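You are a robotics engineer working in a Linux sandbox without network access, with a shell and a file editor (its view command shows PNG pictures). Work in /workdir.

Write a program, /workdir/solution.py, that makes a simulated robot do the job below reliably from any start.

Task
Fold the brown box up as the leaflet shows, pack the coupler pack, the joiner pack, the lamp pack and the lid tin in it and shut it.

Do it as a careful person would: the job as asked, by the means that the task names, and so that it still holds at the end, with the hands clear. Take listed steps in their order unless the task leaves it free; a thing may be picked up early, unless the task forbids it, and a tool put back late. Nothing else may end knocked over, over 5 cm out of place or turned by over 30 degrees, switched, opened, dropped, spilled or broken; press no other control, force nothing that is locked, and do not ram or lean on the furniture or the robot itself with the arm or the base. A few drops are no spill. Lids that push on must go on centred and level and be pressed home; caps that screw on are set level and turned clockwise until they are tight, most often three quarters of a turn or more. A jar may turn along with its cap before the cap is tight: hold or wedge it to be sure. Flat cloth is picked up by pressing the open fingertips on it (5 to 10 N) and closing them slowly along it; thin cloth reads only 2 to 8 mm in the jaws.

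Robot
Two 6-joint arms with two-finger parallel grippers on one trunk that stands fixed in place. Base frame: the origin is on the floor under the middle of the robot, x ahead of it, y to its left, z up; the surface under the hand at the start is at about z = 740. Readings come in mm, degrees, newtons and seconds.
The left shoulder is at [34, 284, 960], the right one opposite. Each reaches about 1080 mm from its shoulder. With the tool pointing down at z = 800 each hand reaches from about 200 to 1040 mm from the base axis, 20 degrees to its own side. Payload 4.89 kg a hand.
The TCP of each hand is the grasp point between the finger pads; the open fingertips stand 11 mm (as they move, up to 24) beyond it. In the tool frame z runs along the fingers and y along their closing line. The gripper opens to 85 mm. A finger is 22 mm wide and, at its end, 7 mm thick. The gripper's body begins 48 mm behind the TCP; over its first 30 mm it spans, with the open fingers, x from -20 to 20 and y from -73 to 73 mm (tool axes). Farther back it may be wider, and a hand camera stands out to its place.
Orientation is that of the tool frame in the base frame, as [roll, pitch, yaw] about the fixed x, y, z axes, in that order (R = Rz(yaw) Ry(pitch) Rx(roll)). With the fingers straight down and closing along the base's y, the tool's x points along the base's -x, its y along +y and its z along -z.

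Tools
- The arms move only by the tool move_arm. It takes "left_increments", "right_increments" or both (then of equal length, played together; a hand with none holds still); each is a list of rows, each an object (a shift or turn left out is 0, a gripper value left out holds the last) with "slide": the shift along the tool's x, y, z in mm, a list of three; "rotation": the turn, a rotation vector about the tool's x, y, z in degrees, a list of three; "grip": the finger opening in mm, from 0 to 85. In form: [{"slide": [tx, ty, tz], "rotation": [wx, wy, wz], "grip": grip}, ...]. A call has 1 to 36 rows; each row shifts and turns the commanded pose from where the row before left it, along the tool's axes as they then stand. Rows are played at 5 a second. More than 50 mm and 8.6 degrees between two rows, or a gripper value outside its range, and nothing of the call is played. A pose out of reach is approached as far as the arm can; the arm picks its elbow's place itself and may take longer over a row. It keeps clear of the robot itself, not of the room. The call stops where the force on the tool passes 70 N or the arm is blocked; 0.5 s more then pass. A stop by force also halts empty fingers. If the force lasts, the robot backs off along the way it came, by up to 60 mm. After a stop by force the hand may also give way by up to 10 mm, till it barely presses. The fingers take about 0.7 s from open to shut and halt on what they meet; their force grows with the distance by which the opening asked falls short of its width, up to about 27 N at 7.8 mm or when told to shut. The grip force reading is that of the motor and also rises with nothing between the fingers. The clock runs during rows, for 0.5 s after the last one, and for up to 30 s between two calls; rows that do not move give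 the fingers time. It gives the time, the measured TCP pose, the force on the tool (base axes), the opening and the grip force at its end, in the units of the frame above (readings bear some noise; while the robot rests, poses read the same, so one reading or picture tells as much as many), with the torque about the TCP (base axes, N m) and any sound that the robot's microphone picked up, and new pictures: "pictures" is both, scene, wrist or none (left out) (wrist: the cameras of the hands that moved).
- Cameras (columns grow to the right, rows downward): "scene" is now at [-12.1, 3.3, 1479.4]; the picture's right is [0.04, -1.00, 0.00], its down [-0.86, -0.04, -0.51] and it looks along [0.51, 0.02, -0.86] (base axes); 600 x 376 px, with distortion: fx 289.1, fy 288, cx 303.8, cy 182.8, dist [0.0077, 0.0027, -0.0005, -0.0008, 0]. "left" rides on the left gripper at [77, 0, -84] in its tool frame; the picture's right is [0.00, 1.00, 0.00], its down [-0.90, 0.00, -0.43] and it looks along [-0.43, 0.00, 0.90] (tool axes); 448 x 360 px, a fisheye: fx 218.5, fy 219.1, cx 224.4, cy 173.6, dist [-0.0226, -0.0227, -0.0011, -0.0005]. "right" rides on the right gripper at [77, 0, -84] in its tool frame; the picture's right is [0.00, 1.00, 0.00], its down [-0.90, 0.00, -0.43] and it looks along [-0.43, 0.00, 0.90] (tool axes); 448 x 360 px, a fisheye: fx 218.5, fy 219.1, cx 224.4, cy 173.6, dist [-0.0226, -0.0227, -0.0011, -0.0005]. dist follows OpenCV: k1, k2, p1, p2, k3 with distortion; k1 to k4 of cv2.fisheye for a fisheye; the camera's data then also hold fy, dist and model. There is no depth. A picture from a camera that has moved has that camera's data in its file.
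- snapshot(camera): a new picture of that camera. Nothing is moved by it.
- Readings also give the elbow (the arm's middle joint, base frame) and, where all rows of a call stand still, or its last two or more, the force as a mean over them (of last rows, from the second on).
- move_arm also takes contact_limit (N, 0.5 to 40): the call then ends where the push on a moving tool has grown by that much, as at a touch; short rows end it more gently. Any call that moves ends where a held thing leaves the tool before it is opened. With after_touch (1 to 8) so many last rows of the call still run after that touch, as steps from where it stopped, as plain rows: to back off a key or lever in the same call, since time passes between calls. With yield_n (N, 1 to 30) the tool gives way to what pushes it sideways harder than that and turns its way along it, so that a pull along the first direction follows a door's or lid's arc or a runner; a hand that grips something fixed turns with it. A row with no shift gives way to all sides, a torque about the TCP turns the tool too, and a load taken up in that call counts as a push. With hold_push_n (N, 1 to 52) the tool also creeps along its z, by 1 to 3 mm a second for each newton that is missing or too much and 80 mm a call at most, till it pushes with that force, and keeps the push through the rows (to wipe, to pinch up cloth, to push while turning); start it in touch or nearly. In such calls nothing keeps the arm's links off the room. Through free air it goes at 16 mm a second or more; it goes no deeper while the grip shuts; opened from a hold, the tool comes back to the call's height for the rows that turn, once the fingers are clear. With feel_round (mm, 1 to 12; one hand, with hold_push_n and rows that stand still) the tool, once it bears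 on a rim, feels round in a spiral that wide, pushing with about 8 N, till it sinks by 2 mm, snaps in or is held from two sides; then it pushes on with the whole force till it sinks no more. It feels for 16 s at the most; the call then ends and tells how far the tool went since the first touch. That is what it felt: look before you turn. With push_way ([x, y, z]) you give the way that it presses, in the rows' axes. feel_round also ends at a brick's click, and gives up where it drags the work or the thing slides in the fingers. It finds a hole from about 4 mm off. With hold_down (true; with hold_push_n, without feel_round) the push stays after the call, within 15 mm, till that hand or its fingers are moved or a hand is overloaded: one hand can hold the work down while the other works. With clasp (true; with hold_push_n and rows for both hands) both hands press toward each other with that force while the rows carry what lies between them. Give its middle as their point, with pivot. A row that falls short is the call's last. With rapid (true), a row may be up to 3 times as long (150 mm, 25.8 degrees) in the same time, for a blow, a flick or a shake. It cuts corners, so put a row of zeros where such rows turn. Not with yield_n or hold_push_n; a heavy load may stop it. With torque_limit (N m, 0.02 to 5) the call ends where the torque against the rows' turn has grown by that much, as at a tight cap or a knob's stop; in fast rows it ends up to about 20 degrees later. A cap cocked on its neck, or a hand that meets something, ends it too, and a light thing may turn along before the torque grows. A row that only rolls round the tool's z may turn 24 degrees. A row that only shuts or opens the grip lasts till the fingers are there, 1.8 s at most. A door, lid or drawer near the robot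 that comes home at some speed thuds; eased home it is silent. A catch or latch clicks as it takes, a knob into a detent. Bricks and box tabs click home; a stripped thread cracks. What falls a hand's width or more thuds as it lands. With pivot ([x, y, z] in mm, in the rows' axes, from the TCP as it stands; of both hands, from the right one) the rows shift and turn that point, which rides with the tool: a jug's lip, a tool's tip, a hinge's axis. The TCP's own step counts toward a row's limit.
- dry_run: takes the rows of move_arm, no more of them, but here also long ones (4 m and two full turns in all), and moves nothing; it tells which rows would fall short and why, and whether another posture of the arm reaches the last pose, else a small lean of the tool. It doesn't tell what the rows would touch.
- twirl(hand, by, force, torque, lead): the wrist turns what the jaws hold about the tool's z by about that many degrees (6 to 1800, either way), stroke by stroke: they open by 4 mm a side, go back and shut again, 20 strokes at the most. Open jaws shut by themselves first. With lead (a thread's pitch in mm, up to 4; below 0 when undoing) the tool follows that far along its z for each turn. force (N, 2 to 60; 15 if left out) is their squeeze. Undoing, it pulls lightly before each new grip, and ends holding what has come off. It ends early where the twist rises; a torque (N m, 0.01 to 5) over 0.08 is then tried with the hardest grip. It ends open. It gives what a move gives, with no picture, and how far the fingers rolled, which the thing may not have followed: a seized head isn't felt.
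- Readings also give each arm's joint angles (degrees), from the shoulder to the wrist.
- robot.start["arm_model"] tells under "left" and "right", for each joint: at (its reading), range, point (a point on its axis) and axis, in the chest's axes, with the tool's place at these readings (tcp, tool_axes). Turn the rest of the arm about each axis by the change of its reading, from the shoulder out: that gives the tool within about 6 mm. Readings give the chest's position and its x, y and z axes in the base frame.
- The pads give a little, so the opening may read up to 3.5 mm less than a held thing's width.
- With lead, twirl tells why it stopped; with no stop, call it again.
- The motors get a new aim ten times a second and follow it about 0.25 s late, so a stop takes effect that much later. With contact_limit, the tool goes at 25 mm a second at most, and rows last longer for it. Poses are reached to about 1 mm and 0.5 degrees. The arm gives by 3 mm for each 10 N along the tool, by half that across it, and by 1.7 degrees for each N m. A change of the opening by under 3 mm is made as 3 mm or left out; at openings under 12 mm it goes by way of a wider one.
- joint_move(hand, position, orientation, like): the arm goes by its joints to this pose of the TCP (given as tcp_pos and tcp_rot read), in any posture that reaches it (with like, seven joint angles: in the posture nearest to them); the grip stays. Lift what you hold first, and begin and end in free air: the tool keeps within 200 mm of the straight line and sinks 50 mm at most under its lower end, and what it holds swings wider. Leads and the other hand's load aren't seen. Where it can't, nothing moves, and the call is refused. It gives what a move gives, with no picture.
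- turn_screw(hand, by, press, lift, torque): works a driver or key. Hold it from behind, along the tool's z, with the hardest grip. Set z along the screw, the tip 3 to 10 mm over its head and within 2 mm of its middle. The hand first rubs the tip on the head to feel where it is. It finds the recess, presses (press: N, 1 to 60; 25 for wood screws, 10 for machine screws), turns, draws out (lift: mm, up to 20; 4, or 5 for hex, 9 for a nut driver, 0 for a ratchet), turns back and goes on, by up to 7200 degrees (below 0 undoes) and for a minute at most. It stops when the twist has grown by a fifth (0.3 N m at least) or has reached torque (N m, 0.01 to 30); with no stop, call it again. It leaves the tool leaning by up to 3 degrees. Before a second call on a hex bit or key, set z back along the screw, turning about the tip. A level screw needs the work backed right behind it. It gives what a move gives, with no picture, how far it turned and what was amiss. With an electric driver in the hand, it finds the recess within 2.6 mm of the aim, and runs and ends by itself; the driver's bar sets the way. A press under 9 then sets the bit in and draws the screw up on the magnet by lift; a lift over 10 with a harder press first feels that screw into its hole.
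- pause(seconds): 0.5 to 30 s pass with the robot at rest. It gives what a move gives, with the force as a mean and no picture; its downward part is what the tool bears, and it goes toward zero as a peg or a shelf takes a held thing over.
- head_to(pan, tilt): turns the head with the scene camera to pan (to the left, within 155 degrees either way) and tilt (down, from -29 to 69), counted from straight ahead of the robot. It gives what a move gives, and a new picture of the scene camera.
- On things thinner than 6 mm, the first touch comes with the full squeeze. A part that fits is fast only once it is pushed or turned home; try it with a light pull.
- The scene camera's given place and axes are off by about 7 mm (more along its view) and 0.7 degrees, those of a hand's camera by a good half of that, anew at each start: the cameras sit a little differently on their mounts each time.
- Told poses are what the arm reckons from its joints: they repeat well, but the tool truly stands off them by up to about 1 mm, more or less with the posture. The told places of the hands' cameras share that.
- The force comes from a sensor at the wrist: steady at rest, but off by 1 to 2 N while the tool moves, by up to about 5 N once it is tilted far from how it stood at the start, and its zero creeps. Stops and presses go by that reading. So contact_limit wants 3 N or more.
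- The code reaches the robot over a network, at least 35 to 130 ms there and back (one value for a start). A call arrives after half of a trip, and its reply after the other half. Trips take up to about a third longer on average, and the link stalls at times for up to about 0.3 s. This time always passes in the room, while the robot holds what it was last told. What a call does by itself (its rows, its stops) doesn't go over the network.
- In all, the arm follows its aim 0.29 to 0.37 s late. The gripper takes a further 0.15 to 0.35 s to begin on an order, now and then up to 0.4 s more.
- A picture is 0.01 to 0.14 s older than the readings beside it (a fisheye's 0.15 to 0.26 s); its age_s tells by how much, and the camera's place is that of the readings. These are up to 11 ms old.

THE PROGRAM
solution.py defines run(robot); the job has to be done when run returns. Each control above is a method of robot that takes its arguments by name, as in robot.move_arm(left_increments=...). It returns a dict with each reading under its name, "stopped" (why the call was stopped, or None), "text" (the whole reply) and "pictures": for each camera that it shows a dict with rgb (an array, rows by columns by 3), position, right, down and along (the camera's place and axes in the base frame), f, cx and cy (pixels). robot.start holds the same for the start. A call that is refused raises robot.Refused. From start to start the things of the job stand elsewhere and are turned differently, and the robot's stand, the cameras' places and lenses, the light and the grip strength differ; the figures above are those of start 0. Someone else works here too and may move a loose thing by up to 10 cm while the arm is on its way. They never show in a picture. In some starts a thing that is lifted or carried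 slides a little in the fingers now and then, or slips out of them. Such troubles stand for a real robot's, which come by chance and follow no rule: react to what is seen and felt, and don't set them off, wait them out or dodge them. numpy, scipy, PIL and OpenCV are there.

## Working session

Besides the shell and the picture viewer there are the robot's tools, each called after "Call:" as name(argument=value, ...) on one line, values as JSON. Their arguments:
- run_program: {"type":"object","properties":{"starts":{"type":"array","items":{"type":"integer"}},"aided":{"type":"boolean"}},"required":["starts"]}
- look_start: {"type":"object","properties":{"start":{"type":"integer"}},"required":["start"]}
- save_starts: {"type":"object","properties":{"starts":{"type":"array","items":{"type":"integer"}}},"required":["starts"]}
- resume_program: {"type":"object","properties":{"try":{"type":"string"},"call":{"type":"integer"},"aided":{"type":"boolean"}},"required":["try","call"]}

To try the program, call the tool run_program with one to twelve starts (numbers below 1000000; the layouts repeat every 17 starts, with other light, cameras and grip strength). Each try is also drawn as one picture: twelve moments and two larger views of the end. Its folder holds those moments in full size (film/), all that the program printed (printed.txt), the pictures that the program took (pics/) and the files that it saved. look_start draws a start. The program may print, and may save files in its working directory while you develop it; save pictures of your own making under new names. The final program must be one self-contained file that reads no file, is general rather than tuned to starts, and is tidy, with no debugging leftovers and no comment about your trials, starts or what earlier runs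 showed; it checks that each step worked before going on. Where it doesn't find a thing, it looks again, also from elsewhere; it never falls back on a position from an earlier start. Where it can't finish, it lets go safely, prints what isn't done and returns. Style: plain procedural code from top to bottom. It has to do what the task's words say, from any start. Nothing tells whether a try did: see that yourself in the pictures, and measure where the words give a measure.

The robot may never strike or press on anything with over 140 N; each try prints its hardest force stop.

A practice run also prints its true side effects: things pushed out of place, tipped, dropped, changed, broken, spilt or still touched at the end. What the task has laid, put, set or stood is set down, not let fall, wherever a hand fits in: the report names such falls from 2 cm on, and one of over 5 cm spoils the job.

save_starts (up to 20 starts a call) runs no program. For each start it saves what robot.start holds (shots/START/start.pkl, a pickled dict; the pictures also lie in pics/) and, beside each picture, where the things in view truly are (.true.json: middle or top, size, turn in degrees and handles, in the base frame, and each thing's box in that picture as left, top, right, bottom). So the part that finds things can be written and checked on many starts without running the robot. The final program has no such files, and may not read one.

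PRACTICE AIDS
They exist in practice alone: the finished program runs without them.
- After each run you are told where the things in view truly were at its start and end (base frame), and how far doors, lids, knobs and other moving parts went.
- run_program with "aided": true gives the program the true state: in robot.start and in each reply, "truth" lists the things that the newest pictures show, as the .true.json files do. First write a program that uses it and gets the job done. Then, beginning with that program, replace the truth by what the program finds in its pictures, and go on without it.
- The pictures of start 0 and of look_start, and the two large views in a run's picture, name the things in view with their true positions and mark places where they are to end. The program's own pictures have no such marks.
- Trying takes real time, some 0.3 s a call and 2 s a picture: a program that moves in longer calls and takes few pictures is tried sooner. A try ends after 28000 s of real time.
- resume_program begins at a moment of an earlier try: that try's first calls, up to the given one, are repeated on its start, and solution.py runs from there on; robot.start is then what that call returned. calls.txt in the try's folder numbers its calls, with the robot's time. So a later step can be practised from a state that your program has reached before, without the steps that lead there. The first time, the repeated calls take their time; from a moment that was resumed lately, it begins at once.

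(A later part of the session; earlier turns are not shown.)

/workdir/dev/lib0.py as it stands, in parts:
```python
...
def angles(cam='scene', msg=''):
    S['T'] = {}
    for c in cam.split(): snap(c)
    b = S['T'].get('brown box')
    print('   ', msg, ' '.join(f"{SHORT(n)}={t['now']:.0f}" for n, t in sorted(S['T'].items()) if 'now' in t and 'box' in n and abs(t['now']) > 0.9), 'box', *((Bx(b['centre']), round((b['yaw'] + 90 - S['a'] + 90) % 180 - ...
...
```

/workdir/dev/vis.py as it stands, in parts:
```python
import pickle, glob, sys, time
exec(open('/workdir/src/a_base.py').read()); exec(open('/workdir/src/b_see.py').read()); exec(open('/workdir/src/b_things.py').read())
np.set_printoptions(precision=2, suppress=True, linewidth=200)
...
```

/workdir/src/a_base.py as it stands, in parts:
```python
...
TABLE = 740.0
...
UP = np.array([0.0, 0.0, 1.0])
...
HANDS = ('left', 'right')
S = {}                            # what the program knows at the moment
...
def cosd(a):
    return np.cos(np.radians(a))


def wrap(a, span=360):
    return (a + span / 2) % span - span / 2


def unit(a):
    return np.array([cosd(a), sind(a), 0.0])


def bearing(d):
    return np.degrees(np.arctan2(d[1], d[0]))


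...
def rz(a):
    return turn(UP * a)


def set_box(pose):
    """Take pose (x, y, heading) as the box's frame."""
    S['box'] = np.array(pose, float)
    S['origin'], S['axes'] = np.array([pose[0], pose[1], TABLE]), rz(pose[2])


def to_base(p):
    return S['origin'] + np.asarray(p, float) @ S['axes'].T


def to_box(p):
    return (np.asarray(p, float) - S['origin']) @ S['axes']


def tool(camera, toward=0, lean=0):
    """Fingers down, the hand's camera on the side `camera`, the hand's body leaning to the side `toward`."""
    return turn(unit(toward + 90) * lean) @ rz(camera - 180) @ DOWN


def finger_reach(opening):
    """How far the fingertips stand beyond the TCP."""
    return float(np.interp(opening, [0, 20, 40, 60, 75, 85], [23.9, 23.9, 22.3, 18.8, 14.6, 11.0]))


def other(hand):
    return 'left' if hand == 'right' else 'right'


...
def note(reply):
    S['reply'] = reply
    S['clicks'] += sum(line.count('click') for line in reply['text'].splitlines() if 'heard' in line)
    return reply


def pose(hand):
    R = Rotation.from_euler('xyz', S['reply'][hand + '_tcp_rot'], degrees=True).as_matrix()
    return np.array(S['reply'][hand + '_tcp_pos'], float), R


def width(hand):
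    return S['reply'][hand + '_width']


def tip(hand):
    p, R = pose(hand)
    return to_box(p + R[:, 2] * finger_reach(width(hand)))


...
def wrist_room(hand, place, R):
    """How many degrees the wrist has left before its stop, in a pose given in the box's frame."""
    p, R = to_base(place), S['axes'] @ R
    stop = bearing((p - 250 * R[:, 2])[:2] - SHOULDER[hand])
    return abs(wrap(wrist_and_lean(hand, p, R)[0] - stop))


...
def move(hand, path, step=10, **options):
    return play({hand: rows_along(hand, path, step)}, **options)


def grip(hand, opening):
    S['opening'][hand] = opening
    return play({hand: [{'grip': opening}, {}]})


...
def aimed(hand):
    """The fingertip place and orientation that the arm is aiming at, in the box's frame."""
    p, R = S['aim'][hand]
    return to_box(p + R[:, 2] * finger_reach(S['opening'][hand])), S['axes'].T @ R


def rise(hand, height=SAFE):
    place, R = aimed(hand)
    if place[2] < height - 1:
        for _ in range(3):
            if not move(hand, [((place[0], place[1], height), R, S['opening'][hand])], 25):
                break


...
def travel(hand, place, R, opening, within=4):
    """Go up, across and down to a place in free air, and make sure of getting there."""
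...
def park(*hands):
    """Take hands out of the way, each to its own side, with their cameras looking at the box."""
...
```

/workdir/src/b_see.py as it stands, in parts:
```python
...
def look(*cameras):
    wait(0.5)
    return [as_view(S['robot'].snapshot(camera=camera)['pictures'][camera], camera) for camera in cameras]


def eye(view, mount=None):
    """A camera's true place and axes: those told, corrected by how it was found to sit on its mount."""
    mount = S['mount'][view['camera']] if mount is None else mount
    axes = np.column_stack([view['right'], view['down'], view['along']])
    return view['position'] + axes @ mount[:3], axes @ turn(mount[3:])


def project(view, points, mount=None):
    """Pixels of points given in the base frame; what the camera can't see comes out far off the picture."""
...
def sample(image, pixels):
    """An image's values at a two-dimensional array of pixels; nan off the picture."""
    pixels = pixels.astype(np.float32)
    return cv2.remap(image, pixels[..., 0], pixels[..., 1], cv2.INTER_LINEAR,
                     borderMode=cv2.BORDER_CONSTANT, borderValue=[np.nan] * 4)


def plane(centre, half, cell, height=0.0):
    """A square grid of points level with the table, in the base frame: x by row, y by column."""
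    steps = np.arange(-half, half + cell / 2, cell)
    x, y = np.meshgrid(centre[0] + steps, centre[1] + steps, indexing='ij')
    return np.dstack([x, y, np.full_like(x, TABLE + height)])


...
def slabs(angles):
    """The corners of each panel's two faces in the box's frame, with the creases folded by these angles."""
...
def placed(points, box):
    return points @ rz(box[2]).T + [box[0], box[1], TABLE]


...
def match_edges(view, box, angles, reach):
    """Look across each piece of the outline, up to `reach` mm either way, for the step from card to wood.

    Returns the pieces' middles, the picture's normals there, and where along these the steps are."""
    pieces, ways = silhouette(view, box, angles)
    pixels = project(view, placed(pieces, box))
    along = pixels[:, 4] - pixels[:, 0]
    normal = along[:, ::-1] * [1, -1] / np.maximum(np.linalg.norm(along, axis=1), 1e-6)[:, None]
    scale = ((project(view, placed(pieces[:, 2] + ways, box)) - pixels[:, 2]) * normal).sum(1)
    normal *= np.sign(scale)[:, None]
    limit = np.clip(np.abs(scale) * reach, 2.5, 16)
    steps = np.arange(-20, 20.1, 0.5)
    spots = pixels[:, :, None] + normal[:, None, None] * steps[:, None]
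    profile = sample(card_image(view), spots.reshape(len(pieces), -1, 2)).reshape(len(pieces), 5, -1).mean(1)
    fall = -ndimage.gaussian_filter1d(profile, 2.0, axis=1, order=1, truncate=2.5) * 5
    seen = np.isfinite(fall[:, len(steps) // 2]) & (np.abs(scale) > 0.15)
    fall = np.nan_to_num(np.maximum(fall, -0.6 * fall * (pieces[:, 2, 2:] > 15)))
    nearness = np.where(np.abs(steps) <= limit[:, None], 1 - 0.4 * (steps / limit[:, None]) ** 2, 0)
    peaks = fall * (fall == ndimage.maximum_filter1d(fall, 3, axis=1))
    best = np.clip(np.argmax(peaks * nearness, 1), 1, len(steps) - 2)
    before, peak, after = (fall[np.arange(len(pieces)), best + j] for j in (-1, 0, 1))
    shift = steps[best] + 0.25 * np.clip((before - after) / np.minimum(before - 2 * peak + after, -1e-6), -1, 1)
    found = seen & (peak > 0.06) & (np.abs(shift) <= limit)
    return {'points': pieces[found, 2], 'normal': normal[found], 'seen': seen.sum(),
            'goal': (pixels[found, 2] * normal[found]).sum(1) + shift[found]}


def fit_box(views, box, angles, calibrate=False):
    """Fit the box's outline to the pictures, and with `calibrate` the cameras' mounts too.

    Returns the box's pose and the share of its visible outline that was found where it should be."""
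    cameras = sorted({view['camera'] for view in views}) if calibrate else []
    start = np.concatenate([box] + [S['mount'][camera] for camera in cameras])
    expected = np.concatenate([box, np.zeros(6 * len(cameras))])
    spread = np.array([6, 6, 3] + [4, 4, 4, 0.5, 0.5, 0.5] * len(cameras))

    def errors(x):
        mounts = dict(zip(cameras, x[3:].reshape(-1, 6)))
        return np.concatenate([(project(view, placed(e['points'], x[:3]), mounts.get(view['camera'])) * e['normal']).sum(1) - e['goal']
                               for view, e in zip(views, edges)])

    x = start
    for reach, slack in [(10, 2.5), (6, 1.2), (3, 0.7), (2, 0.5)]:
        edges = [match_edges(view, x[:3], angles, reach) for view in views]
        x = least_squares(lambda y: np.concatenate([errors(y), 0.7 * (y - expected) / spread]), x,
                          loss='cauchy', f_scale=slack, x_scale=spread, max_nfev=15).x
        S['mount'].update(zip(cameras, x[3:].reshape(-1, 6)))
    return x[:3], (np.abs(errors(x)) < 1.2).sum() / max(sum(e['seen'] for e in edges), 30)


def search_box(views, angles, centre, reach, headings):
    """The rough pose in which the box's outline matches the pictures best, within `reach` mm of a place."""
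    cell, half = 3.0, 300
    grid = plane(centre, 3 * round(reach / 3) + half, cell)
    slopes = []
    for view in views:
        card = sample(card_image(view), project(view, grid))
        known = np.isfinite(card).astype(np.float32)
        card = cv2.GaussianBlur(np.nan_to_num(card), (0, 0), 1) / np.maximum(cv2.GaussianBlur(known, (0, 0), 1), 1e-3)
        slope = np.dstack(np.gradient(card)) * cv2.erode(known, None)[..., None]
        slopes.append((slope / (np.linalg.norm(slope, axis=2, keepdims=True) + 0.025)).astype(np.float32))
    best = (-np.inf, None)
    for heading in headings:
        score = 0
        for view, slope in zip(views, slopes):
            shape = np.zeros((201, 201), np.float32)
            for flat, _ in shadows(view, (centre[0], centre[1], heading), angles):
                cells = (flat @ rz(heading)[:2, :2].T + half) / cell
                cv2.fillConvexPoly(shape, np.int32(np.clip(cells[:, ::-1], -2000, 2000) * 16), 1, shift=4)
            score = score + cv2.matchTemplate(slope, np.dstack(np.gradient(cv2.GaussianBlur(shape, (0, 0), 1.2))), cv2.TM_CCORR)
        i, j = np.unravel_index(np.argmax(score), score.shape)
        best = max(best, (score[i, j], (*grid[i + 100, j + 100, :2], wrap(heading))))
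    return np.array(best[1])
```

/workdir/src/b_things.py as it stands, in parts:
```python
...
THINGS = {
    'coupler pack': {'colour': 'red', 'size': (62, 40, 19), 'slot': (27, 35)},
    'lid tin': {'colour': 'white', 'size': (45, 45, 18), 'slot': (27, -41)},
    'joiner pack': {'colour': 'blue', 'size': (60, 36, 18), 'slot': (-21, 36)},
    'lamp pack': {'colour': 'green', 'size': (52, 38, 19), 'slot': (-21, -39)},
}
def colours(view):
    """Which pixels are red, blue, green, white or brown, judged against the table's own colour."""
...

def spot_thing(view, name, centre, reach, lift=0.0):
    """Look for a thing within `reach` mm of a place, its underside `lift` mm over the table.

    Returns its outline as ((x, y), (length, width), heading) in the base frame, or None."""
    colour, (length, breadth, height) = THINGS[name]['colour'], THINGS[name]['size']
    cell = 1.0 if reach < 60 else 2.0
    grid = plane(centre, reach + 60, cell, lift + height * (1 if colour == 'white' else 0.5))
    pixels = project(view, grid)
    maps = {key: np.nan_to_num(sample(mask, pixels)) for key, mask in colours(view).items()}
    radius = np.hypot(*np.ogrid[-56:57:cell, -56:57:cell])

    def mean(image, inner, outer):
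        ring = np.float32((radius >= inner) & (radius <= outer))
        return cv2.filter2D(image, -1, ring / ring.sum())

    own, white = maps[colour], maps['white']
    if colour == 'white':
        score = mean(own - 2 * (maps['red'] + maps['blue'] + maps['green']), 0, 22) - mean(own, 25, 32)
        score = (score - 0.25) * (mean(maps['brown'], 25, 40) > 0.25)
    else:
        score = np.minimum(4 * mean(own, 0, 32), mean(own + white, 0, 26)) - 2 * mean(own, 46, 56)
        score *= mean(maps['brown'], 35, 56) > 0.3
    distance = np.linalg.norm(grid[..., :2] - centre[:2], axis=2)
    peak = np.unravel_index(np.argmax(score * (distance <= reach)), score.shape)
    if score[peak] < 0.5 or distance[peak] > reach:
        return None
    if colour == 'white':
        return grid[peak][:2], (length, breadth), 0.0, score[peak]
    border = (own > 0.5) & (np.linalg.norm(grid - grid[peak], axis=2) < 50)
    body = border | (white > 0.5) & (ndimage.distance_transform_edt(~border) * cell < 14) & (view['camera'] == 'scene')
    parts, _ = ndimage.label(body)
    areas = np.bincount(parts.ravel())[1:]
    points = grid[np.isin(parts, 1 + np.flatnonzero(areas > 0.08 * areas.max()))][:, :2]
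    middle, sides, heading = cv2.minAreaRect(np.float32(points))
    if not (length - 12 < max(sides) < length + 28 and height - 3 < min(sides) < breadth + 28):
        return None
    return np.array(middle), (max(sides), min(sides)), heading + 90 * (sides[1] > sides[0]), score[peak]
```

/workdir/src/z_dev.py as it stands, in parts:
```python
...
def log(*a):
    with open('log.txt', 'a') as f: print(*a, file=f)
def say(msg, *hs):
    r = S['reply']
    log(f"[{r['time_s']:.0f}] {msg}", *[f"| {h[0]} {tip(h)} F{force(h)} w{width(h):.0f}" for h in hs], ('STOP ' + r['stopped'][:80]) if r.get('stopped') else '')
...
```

```bash
cd /workdir && mkdir -p old && cp -r src old/src1 && python3 - <<'E'
s=open('src/b_see.py').read()
s=s.replace("""    \"\"\"Look across each piece of the outline, up to `reach` mm either way, for the step from card to wood.

    Returns the pieces' middles, the picture's normals there, and where along these the steps are.\"\"\"""",
"""    \"\"\"Look across each piece of the outline, up to `reach` mm either way, for the step from card to wood.

    Behind a raised edge the wood may lie in shadow, so there the step may go either way.
    Returns the pieces' middles, the picture's normals there, and where along these the steps are.\"\"\"""")
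a=s.index("def fit_box("); b=s.index("def search_box(")
s=s[:a]+'''def misses(view, edges, box, mount=None):
    """By how many pixels the outline misses the edges that were matched to it."""
    return (project(view, placed(edges['points'], box), mount) * edges['normal']).sum(1) - edges['goal']


def evidence(views, box, angles):
    """How many pieces of the outline the pictures bear out, and how many they show at all."""
    edges = [match_edges(view, box, angles, 3) for view in views]
    found = sum(np.exp(-(misses(view, e, box) / 2) ** 2).sum() for view, e in zip(views, edges))
    return found, max(sum(e['seen'] for e in edges), 30)


def fit_box(views, box, angles, calibrate=False):
    """Fit the box's outline to the pictures, and with `calibrate` the cameras' mounts too.

    Returns the share of its visible outline that was found where it should be, and the box's pose."""
    cameras = sorted({view['camera'] for view in views}) if calibrate else []
    x = np.concatenate([box] + [S['mount'][camera] for camera in cameras])
    expected = np.concatenate([box, np.zeros(6 * len(cameras))])
    spread = np.array([6, 6, 3] + [4, 4, 4, 0.5, 0.5, 0.5] * len(cameras))

    def errors(y):
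        mounts = dict(zip(cameras, y[3:].reshape(-1, 6)))
        seen = [misses(view, e, y[:3], mounts.get(view['camera'])) for view, e in zip(views, edges)]
        return np.concatenate(seen + [0.7 * (y - expected) / spread])

    for reach, slack in [(10, 2.5), (6, 1.2), (3, 0.7), (2, 0.5)]:
        edges = [match_edges(view, x[:3], angles, reach) for view in views]
        x = least_squares(errors, x, loss='cauchy', f_scale=slack, x_scale=spread, max_nfev=15).x
        S['mount'].update(zip(cameras, x[3:].reshape(-1, 6)))
    found, seen = evidence(views, x[:3], angles)
    return found / seen, tuple(x[:3])


'''+s[b:]
s=s.replace("""    cell, half = 3.0, 300
    grid = plane(centre, 3 * round(reach / 3) + half, cell)""","""    cell, half = 3.0, 300
    grid = plane(centre, cell * round(reach / cell) + half, cell)""")
open('src/b_see.py','w').write(s)

s=open('src/b_things.py').read()
a=s.index("def spot_thing")
s=s[:a]+'''def spot_thing(view, name, centre, reach, lift=0.0):
    """Look for a thing within `reach` mm of a place, its underside `lift` mm over the table.

    Returns how good the sighting is and the thing's pose (x, y, heading) in the base frame, or None."""
    colour, (length, breadth, height) = THINGS[name]['colour'], THINGS[name]['size']
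    cell = 1.0 if reach < 60 else 2.0
    grid = plane(centre, reach + 60, cell, lift + height * (1 if colour == 'white' else 0.5))
    pixels = project(view, grid)
    maps = {key: np.nan_to_num(sample(mask, pixels)) for key, mask in colours(view).items()}
    radius = np.hypot(*np.ogrid[-56:57:cell, -56:57:cell])

    def mean(image, inner, outer):
        ring = np.float32((radius >= inner) & (radius <= outer))
        return cv2.filter2D(image, -1, ring / ring.sum())

    own, white = maps[colour], maps['white']
    if colour == 'white':
        score = 2 * (mean(own - 2 * (maps['red'] + maps['blue'] + maps['green']), 0, 22) - mean(own, 25, 32)) - 0.9
    else:
        score = np.minimum(4 * mean(own, 0, 32), mean(own + white, 0, 26)) - 2 * mean(own, 46, 56)
    score *= (mean(maps['brown'], 28, 56) > 0.22) & (np.linalg.norm(grid[..., :2] - centre[:2], axis=2) <= reach)
    peak = np.unravel_index(np.argmax(score), score.shape)
    if score[peak] < 0.5:
        return None
    sight = grid[peak] - eye(view)[0]
    merit = score[peak] - np.linalg.norm(sight) / 2000
    if colour == 'white':
        return merit, (*grid[peak][:2], 0.0)
    border = (own > 0.5) & (np.linalg.norm(grid - grid[peak], axis=2) < 50)
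    label = (white > 0.5) & (ndimage.distance_transform_edt(~border) * cell < 14)
    parts, _ = ndimage.label(border | label if np.linalg.norm(sight) > 300 else border)
    areas = np.bincount(parts.ravel())[1:]
    middle, sides, heading = cv2.minAreaRect(np.float32(grid[np.isin(parts, 1 + np.flatnonzero(areas > 0.08 * areas.max()))][:, :2]))
    if not (length - 10 < max(sides) < length + 28 and breadth - 10 < min(sides) < breadth + 28):
        return None
    middle = middle - unit(bearing(sight))[:2] * breadth * height / (4 * -sight[2])
    return merit, (*middle, heading + 90 * (sides[1] > sides[0]))


def sight_thing(views, name, centre, reach):
    """Take the best sighting of a thing as its pose. Returns whether there was one."""
    sightings = [sighting for view in views if (sighting := spot_thing(view, name, centre, reach))]
    if sightings:
        S['things'][name] = np.array(max(sightings)[1])
    return bool(sightings)


def thing(name):
    """A thing's place and heading in the box's frame."""
    x, y, heading = S['things'][name]
    return to_box([x, y, TABLE]), heading - S['box'][2]


def rim(name):
    """Points round a thing's top edge, in the box's frame."""
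    (place, heading), (length, breadth, height) = thing(name), THINGS[name]['size']
    ring = np.array([unit(a) for a in range(0, 360, 9)])
    if length > breadth:
        ring /= np.abs(ring).max(1, keepdims=True)
    return place + (ring * [length / 2, breadth / 2, 0]) @ rz(heading).T + UP * height


def panel_points(angles):
    """Points along the edges and diagonals of the box's panels, in its own frame."""
    k = np.linspace(0, 1, 19)[:, None, None]
    return np.concatenate([(corners + k * (np.roll(corners, shift, 0) - corners)).reshape(-1, 3)
                           for corners in slabs(angles).values() for shift in (1, 2)])


# ---------------------------------------------------------------- looking

def look_down(hand, place, side):
    """A picture from 300 mm over a place in the box's frame, with the camera on this side of the hand (base frame)."""
    camera = side - S['box'][2]
    R = tool(camera, camera, 5)
    lens = np.array([place[0], place[1], 300.0]) + 69 * unit(camera)
    travel(hand, lens - R @ [77, 0, -84 - finger_reach(85)], R, 85, 40)
    return look(hand)[0]


def survey():
    """Find the flat blank and the things, and learn from the blank how the cameras sit on their mounts."""
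    for attempt in range(4):
        if attempt:
            park(*HANDS)
            note(S['robot'].head_to(pan=(0, 15, -15)[attempt - 1], tilt=55))
        S['mount'] = {camera: np.zeros(6) for camera in HANDS + ('scene',)}
        scene, views = look('scene')[0], []
        rough = search_box([scene], {}, (520, 0), 300, range(0, 360, 4))
        set_box(rough)
        for hand, side in (('left', 1), ('right', -1)):
            park(other(hand))
            views += [look_down(hand, (45, 0), a * side) for a in (60, 150, 240)]
        box = search_box(views, {}, rough, 45, rough[2] + np.arange(-8, 9, 2))
        for _ in range(2):
            share, box = fit_box(views, box, {}, calibrate=True)
        log('survey', round(share, 2), np.array(box), S['mount']['left'], S['mount']['right'])
        if share > 0.5 and min(fit_box([view], box, {})[0] for view in views) > 0.4:
            set_box(box)
            S['mount']['scene'][:3] = np.append(box[:2] - rough[:2], 0) @ eye(scene)[1]
            S['survey'] = views + [scene]
            for name in THINGS:
                if not sight_thing(S['survey'], name, S['origin'], 480):
                    search_for(name)
                compare(name)
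            return
    raise RuntimeError('the flat box was not found')


def find_box():
    """Look at the box with both hands' cameras and set its frame anew. Returns by how far it has moved."""
    old = S['box']
    for attempt in range(3):
        views = S['views'] = look(*HANDS)
        share, box = fit_box(views, old, S['angles'])
        if share < 0.65:
            rough = search_box(views + look('scene'), S['angles'], old, 130 + 100 * attempt, old[2] + np.arange(-44, 45, 4))
            rival, elsewhere = fit_box(views, rough, S['angles'])
            log('    rival', round(share, 2), round(rival, 2), elsewhere - old)
            if rival > share + 0.05:
                share, box = rival, elsewhere
        if share > 0.35:
            set_box((box[0], box[1], old[2] + wrap(box[2] - old[2])))
            compare('box', share, old)
            for name in set(S['things']) - S['packed'] - {S['carried']}:
                sight_thing(views, name, S['things'][name], 120)
            return np.linalg.norm((S['box'] - old) * [1, 1, 2.5]) + 100 * attempt
        if S['carried']:
            break
        park(*HANDS)
    raise RuntimeError('the box was lost from sight')


def best_fold(choices):
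    """Which of these sets of crease angles the last pictures of the box bear out best; the first is given the benefit of the doubt."""
    merits = [np.dot(evidence(S['views'], S['box'], {**S['angles'], **choice}), [1, -0.5]) for choice in choices]
    log('    folds', *choices[0], np.round(merits).astype(int))
    merits[0] += 3
    best = choices[int(np.argmax(merits))]
    S['angles'].update(best)
    return best


def stand_up(hand, angles):
    """Draw the working hand back and check that these panels stand at about these angles."""
    S['angles'].update(angles)
    park(hand)
    find_box()
    return all([best_fold([{panel: angle}, {panel: 38}, {panel: 0}])[panel] == angle for panel, angle in angles.items()])


def search_for(name):
    """Look for a thing all over the table: from the head and the parked hands first, then from above, place by place."""
    park(*HANDS)
    if sight_thing(look('scene', *HANDS), name, S['origin'], 480):
        return
    for x, y in [(0, 0), (-100, 230), (120, 230), (-100, -230), (120, -230)]:
        hand, spot = 'left' if y >= 0 else 'right', S['origin'] + [x, y, 0]
        park(other(hand))
        if sight_thing([look_down(hand, to_box(spot), 180)], name, spot, 260):
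            return
    raise RuntimeError(f'the {name} was not found')
'''
open('src/b_things.py','w').write(s)
E
cat > src/d_pack.py <<'E'


# ---------------------------------------------------------------- moving the things

def room_for_hand(points, place, camera, opening):
    """How far these points stay from an upright hand that comes straight down on a place."""
    x, y, z = ((points - place) @ rz(camera)).T
    back = np.interp(z, [35, 45, 75, 105], [11, 16, 20, 42])
    front = np.where(z > 75, 110, back)
    half = np.interp(z, [30, 42, 70], [opening / 2 + 7, opening / 2 + 12, 73])
    return np.hypot(np.maximum(np.maximum(x - front, -back - x), 0), np.maximum(np.abs(y) - half, 0)).min()


def obstacles(name):
    """Points on all that stands up from the table near the box, except this thing."""
    points = np.concatenate([panel_points(S['angles'])] + [rim(n) for n in S['things'] if n != name])
    return points[points[:, 2] > 6]


def hand_for(name):
    """The hand on the thing's side, unless its wrist couldn't turn the camera away from the lid over the box."""
    hand = 'left' if S['things'][name][1] > S['box'][1] else 'right'
    return hand if wrist_room(hand, (0, 0, 0), tool(180)) > 22 else other(hand)


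def best_grasp(hand, name):
    """The camera's side, the thing's span between the jaws and their opening; end to end, wherever there is room for that."""
    (place, heading), (length, breadth, _) = thing(name), THINGS[name]['size']
    points = obstacles(name)
    sides = [(heading + a, length if a % 180 else breadth) for a in range(0, 360, 90 if length > breadth else 15)]

    def merit(grasp):
        camera, span, opening = grasp
        room = room_for_hand(points, place, camera, opening)
        return (wrist_room(hand, place, tool(camera)) > 15, min(room, 3), span,
                min(room, 15) + (opening - span) - 10 * cosd(camera + S['box'][2]))

    return max([(camera, span, span + gap) for camera, span in sides for gap in (18, 9)], key=merit)


def pick_up(hand, name):
    """Grip a thing where it lies. Returns its span between the jaws, or None if it isn't in them."""
    for _ in range(5):
        place, (camera, _, opening) = thing(name)[0], best_grasp(hand, name)
        travel(hand, place + UP * 62, tool(camera), opening, 40)
        if not sight_thing(look(hand), name, S['things'][name], 150):
            search_for(name)
            park(other(hand))
        elif np.linalg.norm(thing(name)[0][:2] - tip(hand)[:2]) < 8 and abs(wrap(best_grasp(hand, name)[0] - camera, 180)) < 20:
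            break
    else:
        return None
    compare(name)
    if length_of(name) > THINGS[name]['size'][1]:
        camera += wrap(thing(name)[1] - camera, 90)
    place, R, span = thing(name)[0], tool(camera), best_grasp(hand, name)[1]
    move(hand, [(place + UP * 62, R, opening)])
    stopped = move(hand, [(place + UP * 6, R, opening)], 5, contact_limit=5)
    say('down', hand)
    if not stopped or tip(hand)[2] < 10:
        move(hand, [(place + UP * 5.5, R, span)])
        S['carried'] = name
        grip(hand, span - 9)
        say(f'gripped {span}', hand)
        if abs(width(hand) - span + 1) < 4:
            return span
        S['carried'] = None
        move(hand, [(place + UP * 6, R, opening)])
    rise(hand, 62)
    return None


def carry(hand, span, path):
    """Take the held thing along a path of (fingertip place, orientation). Returns whether it is still held."""
    for place, R in path:
        for _ in range(2):
            stopped = move(hand, [(place, R, span - 9)], 20)
            if abs(width(hand) - span) > 6:
                say('lost', hand)
                return False
            if not stopped:
                break
    return True


def set_down(hand, span):
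    """Lower the held thing till it bears, and let go. Returns whether it was set down flat."""
    place, R = aimed(hand)
    for _ in range(3):
        move(hand, [((place[0], place[1], -2), R, span - 9)], 4, contact_limit=4)
        if tip(hand)[2] < 22 or abs(width(hand) - span) > 6:
            break
    say('set down', hand)
    held, place = abs(width(hand) - span) <= 6, tip(hand)
    move(hand, [(place, R, span + 6)])
    move(hand, [((place[0], place[1], 64), R, span + 6)], 12)
    S['carried'] = None
    return held and place[2] < 22


def free_place(name):
    """The nearest place on bare table that is well away from the flat blank and from the other things."""
    grid = plane(S['things'][name], 420, 6.0)
    votes = 0
    for view in S['survey']:
        masks = colours(view)
        bare = masks['brown'] - masks['white'] - masks['red'] - masks['green'] - masks['blue']
        votes = votes + np.nan_to_num(sample(bare, project(view, grid)))
    distance = np.linalg.norm(grid[..., :2] - S['things'][name][:2], axis=2)
    bare = ndimage.distance_transform_edt(np.pad((votes > 0) | (distance < 45), 1))[1:-1, 1:-1] * 6 > 44
    bare &= np.abs(np.linalg.norm(grid[..., :2], axis=2) - 600) < 330
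    taken = np.concatenate([panel_points({})] + [rim(n) for n in S['things'] if n != name])
    places = to_box(grid[bare])
    room = KDTree(taken[:, :2]).query(places[:, :2])[0]
    places, room = (a[(np.abs(places[:, 1]) > 140) | (np.abs(places[:, 0] - 48) > 205)] for a in (places, room))
    if not len(places):
        raise RuntimeError(f'there is no free place for the {name}')
    return places[np.argmin(np.linalg.norm(places - thing(name)[0], axis=1) + 12 * np.maximum(75 - room, 0))]


def put_aside(hand, name, span):
    """Carry the held thing to a free place, as low as what lies between allows, and set it down."""
    start, R = aimed(hand)
    goal = free_place(name)
    log('    aside', name, start, goal)
    points = obstacles(name)
    beside = KDTree(np.linspace(start, goal, 40)[:, :2]).query(points[:, :2])[0] < 55
    height = max([19, *points[beside, 2]]) + 18
    if carry(hand, span, [((p[0], p[1], height), R) for p in (start, goal)]):
        set_down(hand, span)
        S['things'][name][:2] = to_base(goal)[:2]
    else:
        lost_hold(hand, name)


def lost_hold(hand, name):
    """The thing has slipped out of the jaws: it will be looked for under where they are."""
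    S['carried'] = None
    S['things'][name][:2] = to_base(tip(hand))[:2]
    place, R = aimed(hand)
    move(hand, [((place[0], place[1], max(place[2], 64)), R, S['opening'][hand])], 15)


def clear_away(name):
    """Move a thing that lies where the fingers have to work."""
    hand = hand_for(name)
    park(other(hand))
    span = pick_up(hand, name)
    if span:
        put_aside(hand, name, span)
    park(hand)
E
cat > src/d_pack2.py <<'E'


# ---------------------------------------------------------------- packing

def way_to_box(start, held, slot):
    """A low path from where a thing was picked up to over its place in the box, keeping the hand clear of the lid."""
    (u, v, _), side, inward = start, np.sign(start[1]), tool(180)
    if abs(u) < 105 and abs(v) < 135 or u < -60 and abs(v) < 150:
        path = [((u, v, OVER_WALL), held)]
    elif u < 0:
        path = [((u, v, LOW), held), ((u, 150 * side, LOW), held), ((u, 150 * side, OVER_WALL), held)]
    else:
        wide = side * max(abs(v), 205 if u > 40 else 0)
        path = [((u, v, LOW), held), ((u, wide, LOW), held), ((0, wide, LOW), inward),
                ((0, 150 * side, LOW), inward), ((0, 150 * side, OVER_WALL), inward)]
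    return path + [((min(u, 0) / 2, np.clip(v, -75, 75), OVER_WALL), inward), ((*slot, OVER_WALL), inward)]


def pack(name):
    """Put a thing in its place in the box. Returns whether it was then seen to lie there."""
    hand, slot = hand_for(name), np.array(THINGS[name]['slot'], float)
    park(other(hand))
    span = pick_up(hand, name)
    if not span:
        return False
    if span < THINGS[name]['size'][0]:
        put_aside(hand, name, span)
        return False
    path = way_to_box(*aimed(hand), slot)
    for _ in range(4):
        if not carry(hand, span, path):
            lost_hold(hand, name)
            return False
        moved = find_box()
        sighting = spot_thing(S['views'][HANDS.index(hand)], name, to_base(tip(hand)), 35, OVER_WALL - 6)
        off = to_box([*sighting[1][:2], 0])[:2] - slot if sighting else tip(hand)[:2] - slot
        say(f'over slot, off {off} {bool(sighting)}', hand)
        path = [((*(tip(hand)[:2] - off), OVER_WALL), tool(180))]
        if moved < 8:
            break
    if not carry(hand, span, path):
        lost_hold(hand, name)
        return False
    flat = set_down(hand, span)
    S['things'][name][:2] = to_base([*slot, 0])[:2]
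    seen = sight_thing(look(hand), name, S['things'][name], 55)
    compare(name)
    return flat and seen and np.linalg.norm(thing(name)[0][:2] - slot) < 10


def lying_in_box():
    """The things that are seen from above to lie in the box, clear of where the flap and the wings will go."""
    hand = S['hand'][-S['mirror']]
    park(*HANDS)
    find_box()
    travel(hand, (77, 0, 175), tool(180), 85, 40)
    views = look(hand)
    seen = [name for name in THINGS if sight_thing(views, name, S['origin'], 100)]
    for name in THINGS:
        compare(name)
    return {name for name in seen if (np.abs(rim(name)[:, :2] - [5, 0]) < [53, 86]).all()}


def pack_all():
    for _ in range(3):
        for name in THINGS:
            for _ in range(6):
                if name not in S['packed'] and pack(name):
                    S['packed'].add(name)
        S['packed'] = lying_in_box()
        if len(S['packed']) == len(THINGS):
            return True
    return False
E
```

```text
(no output)
```

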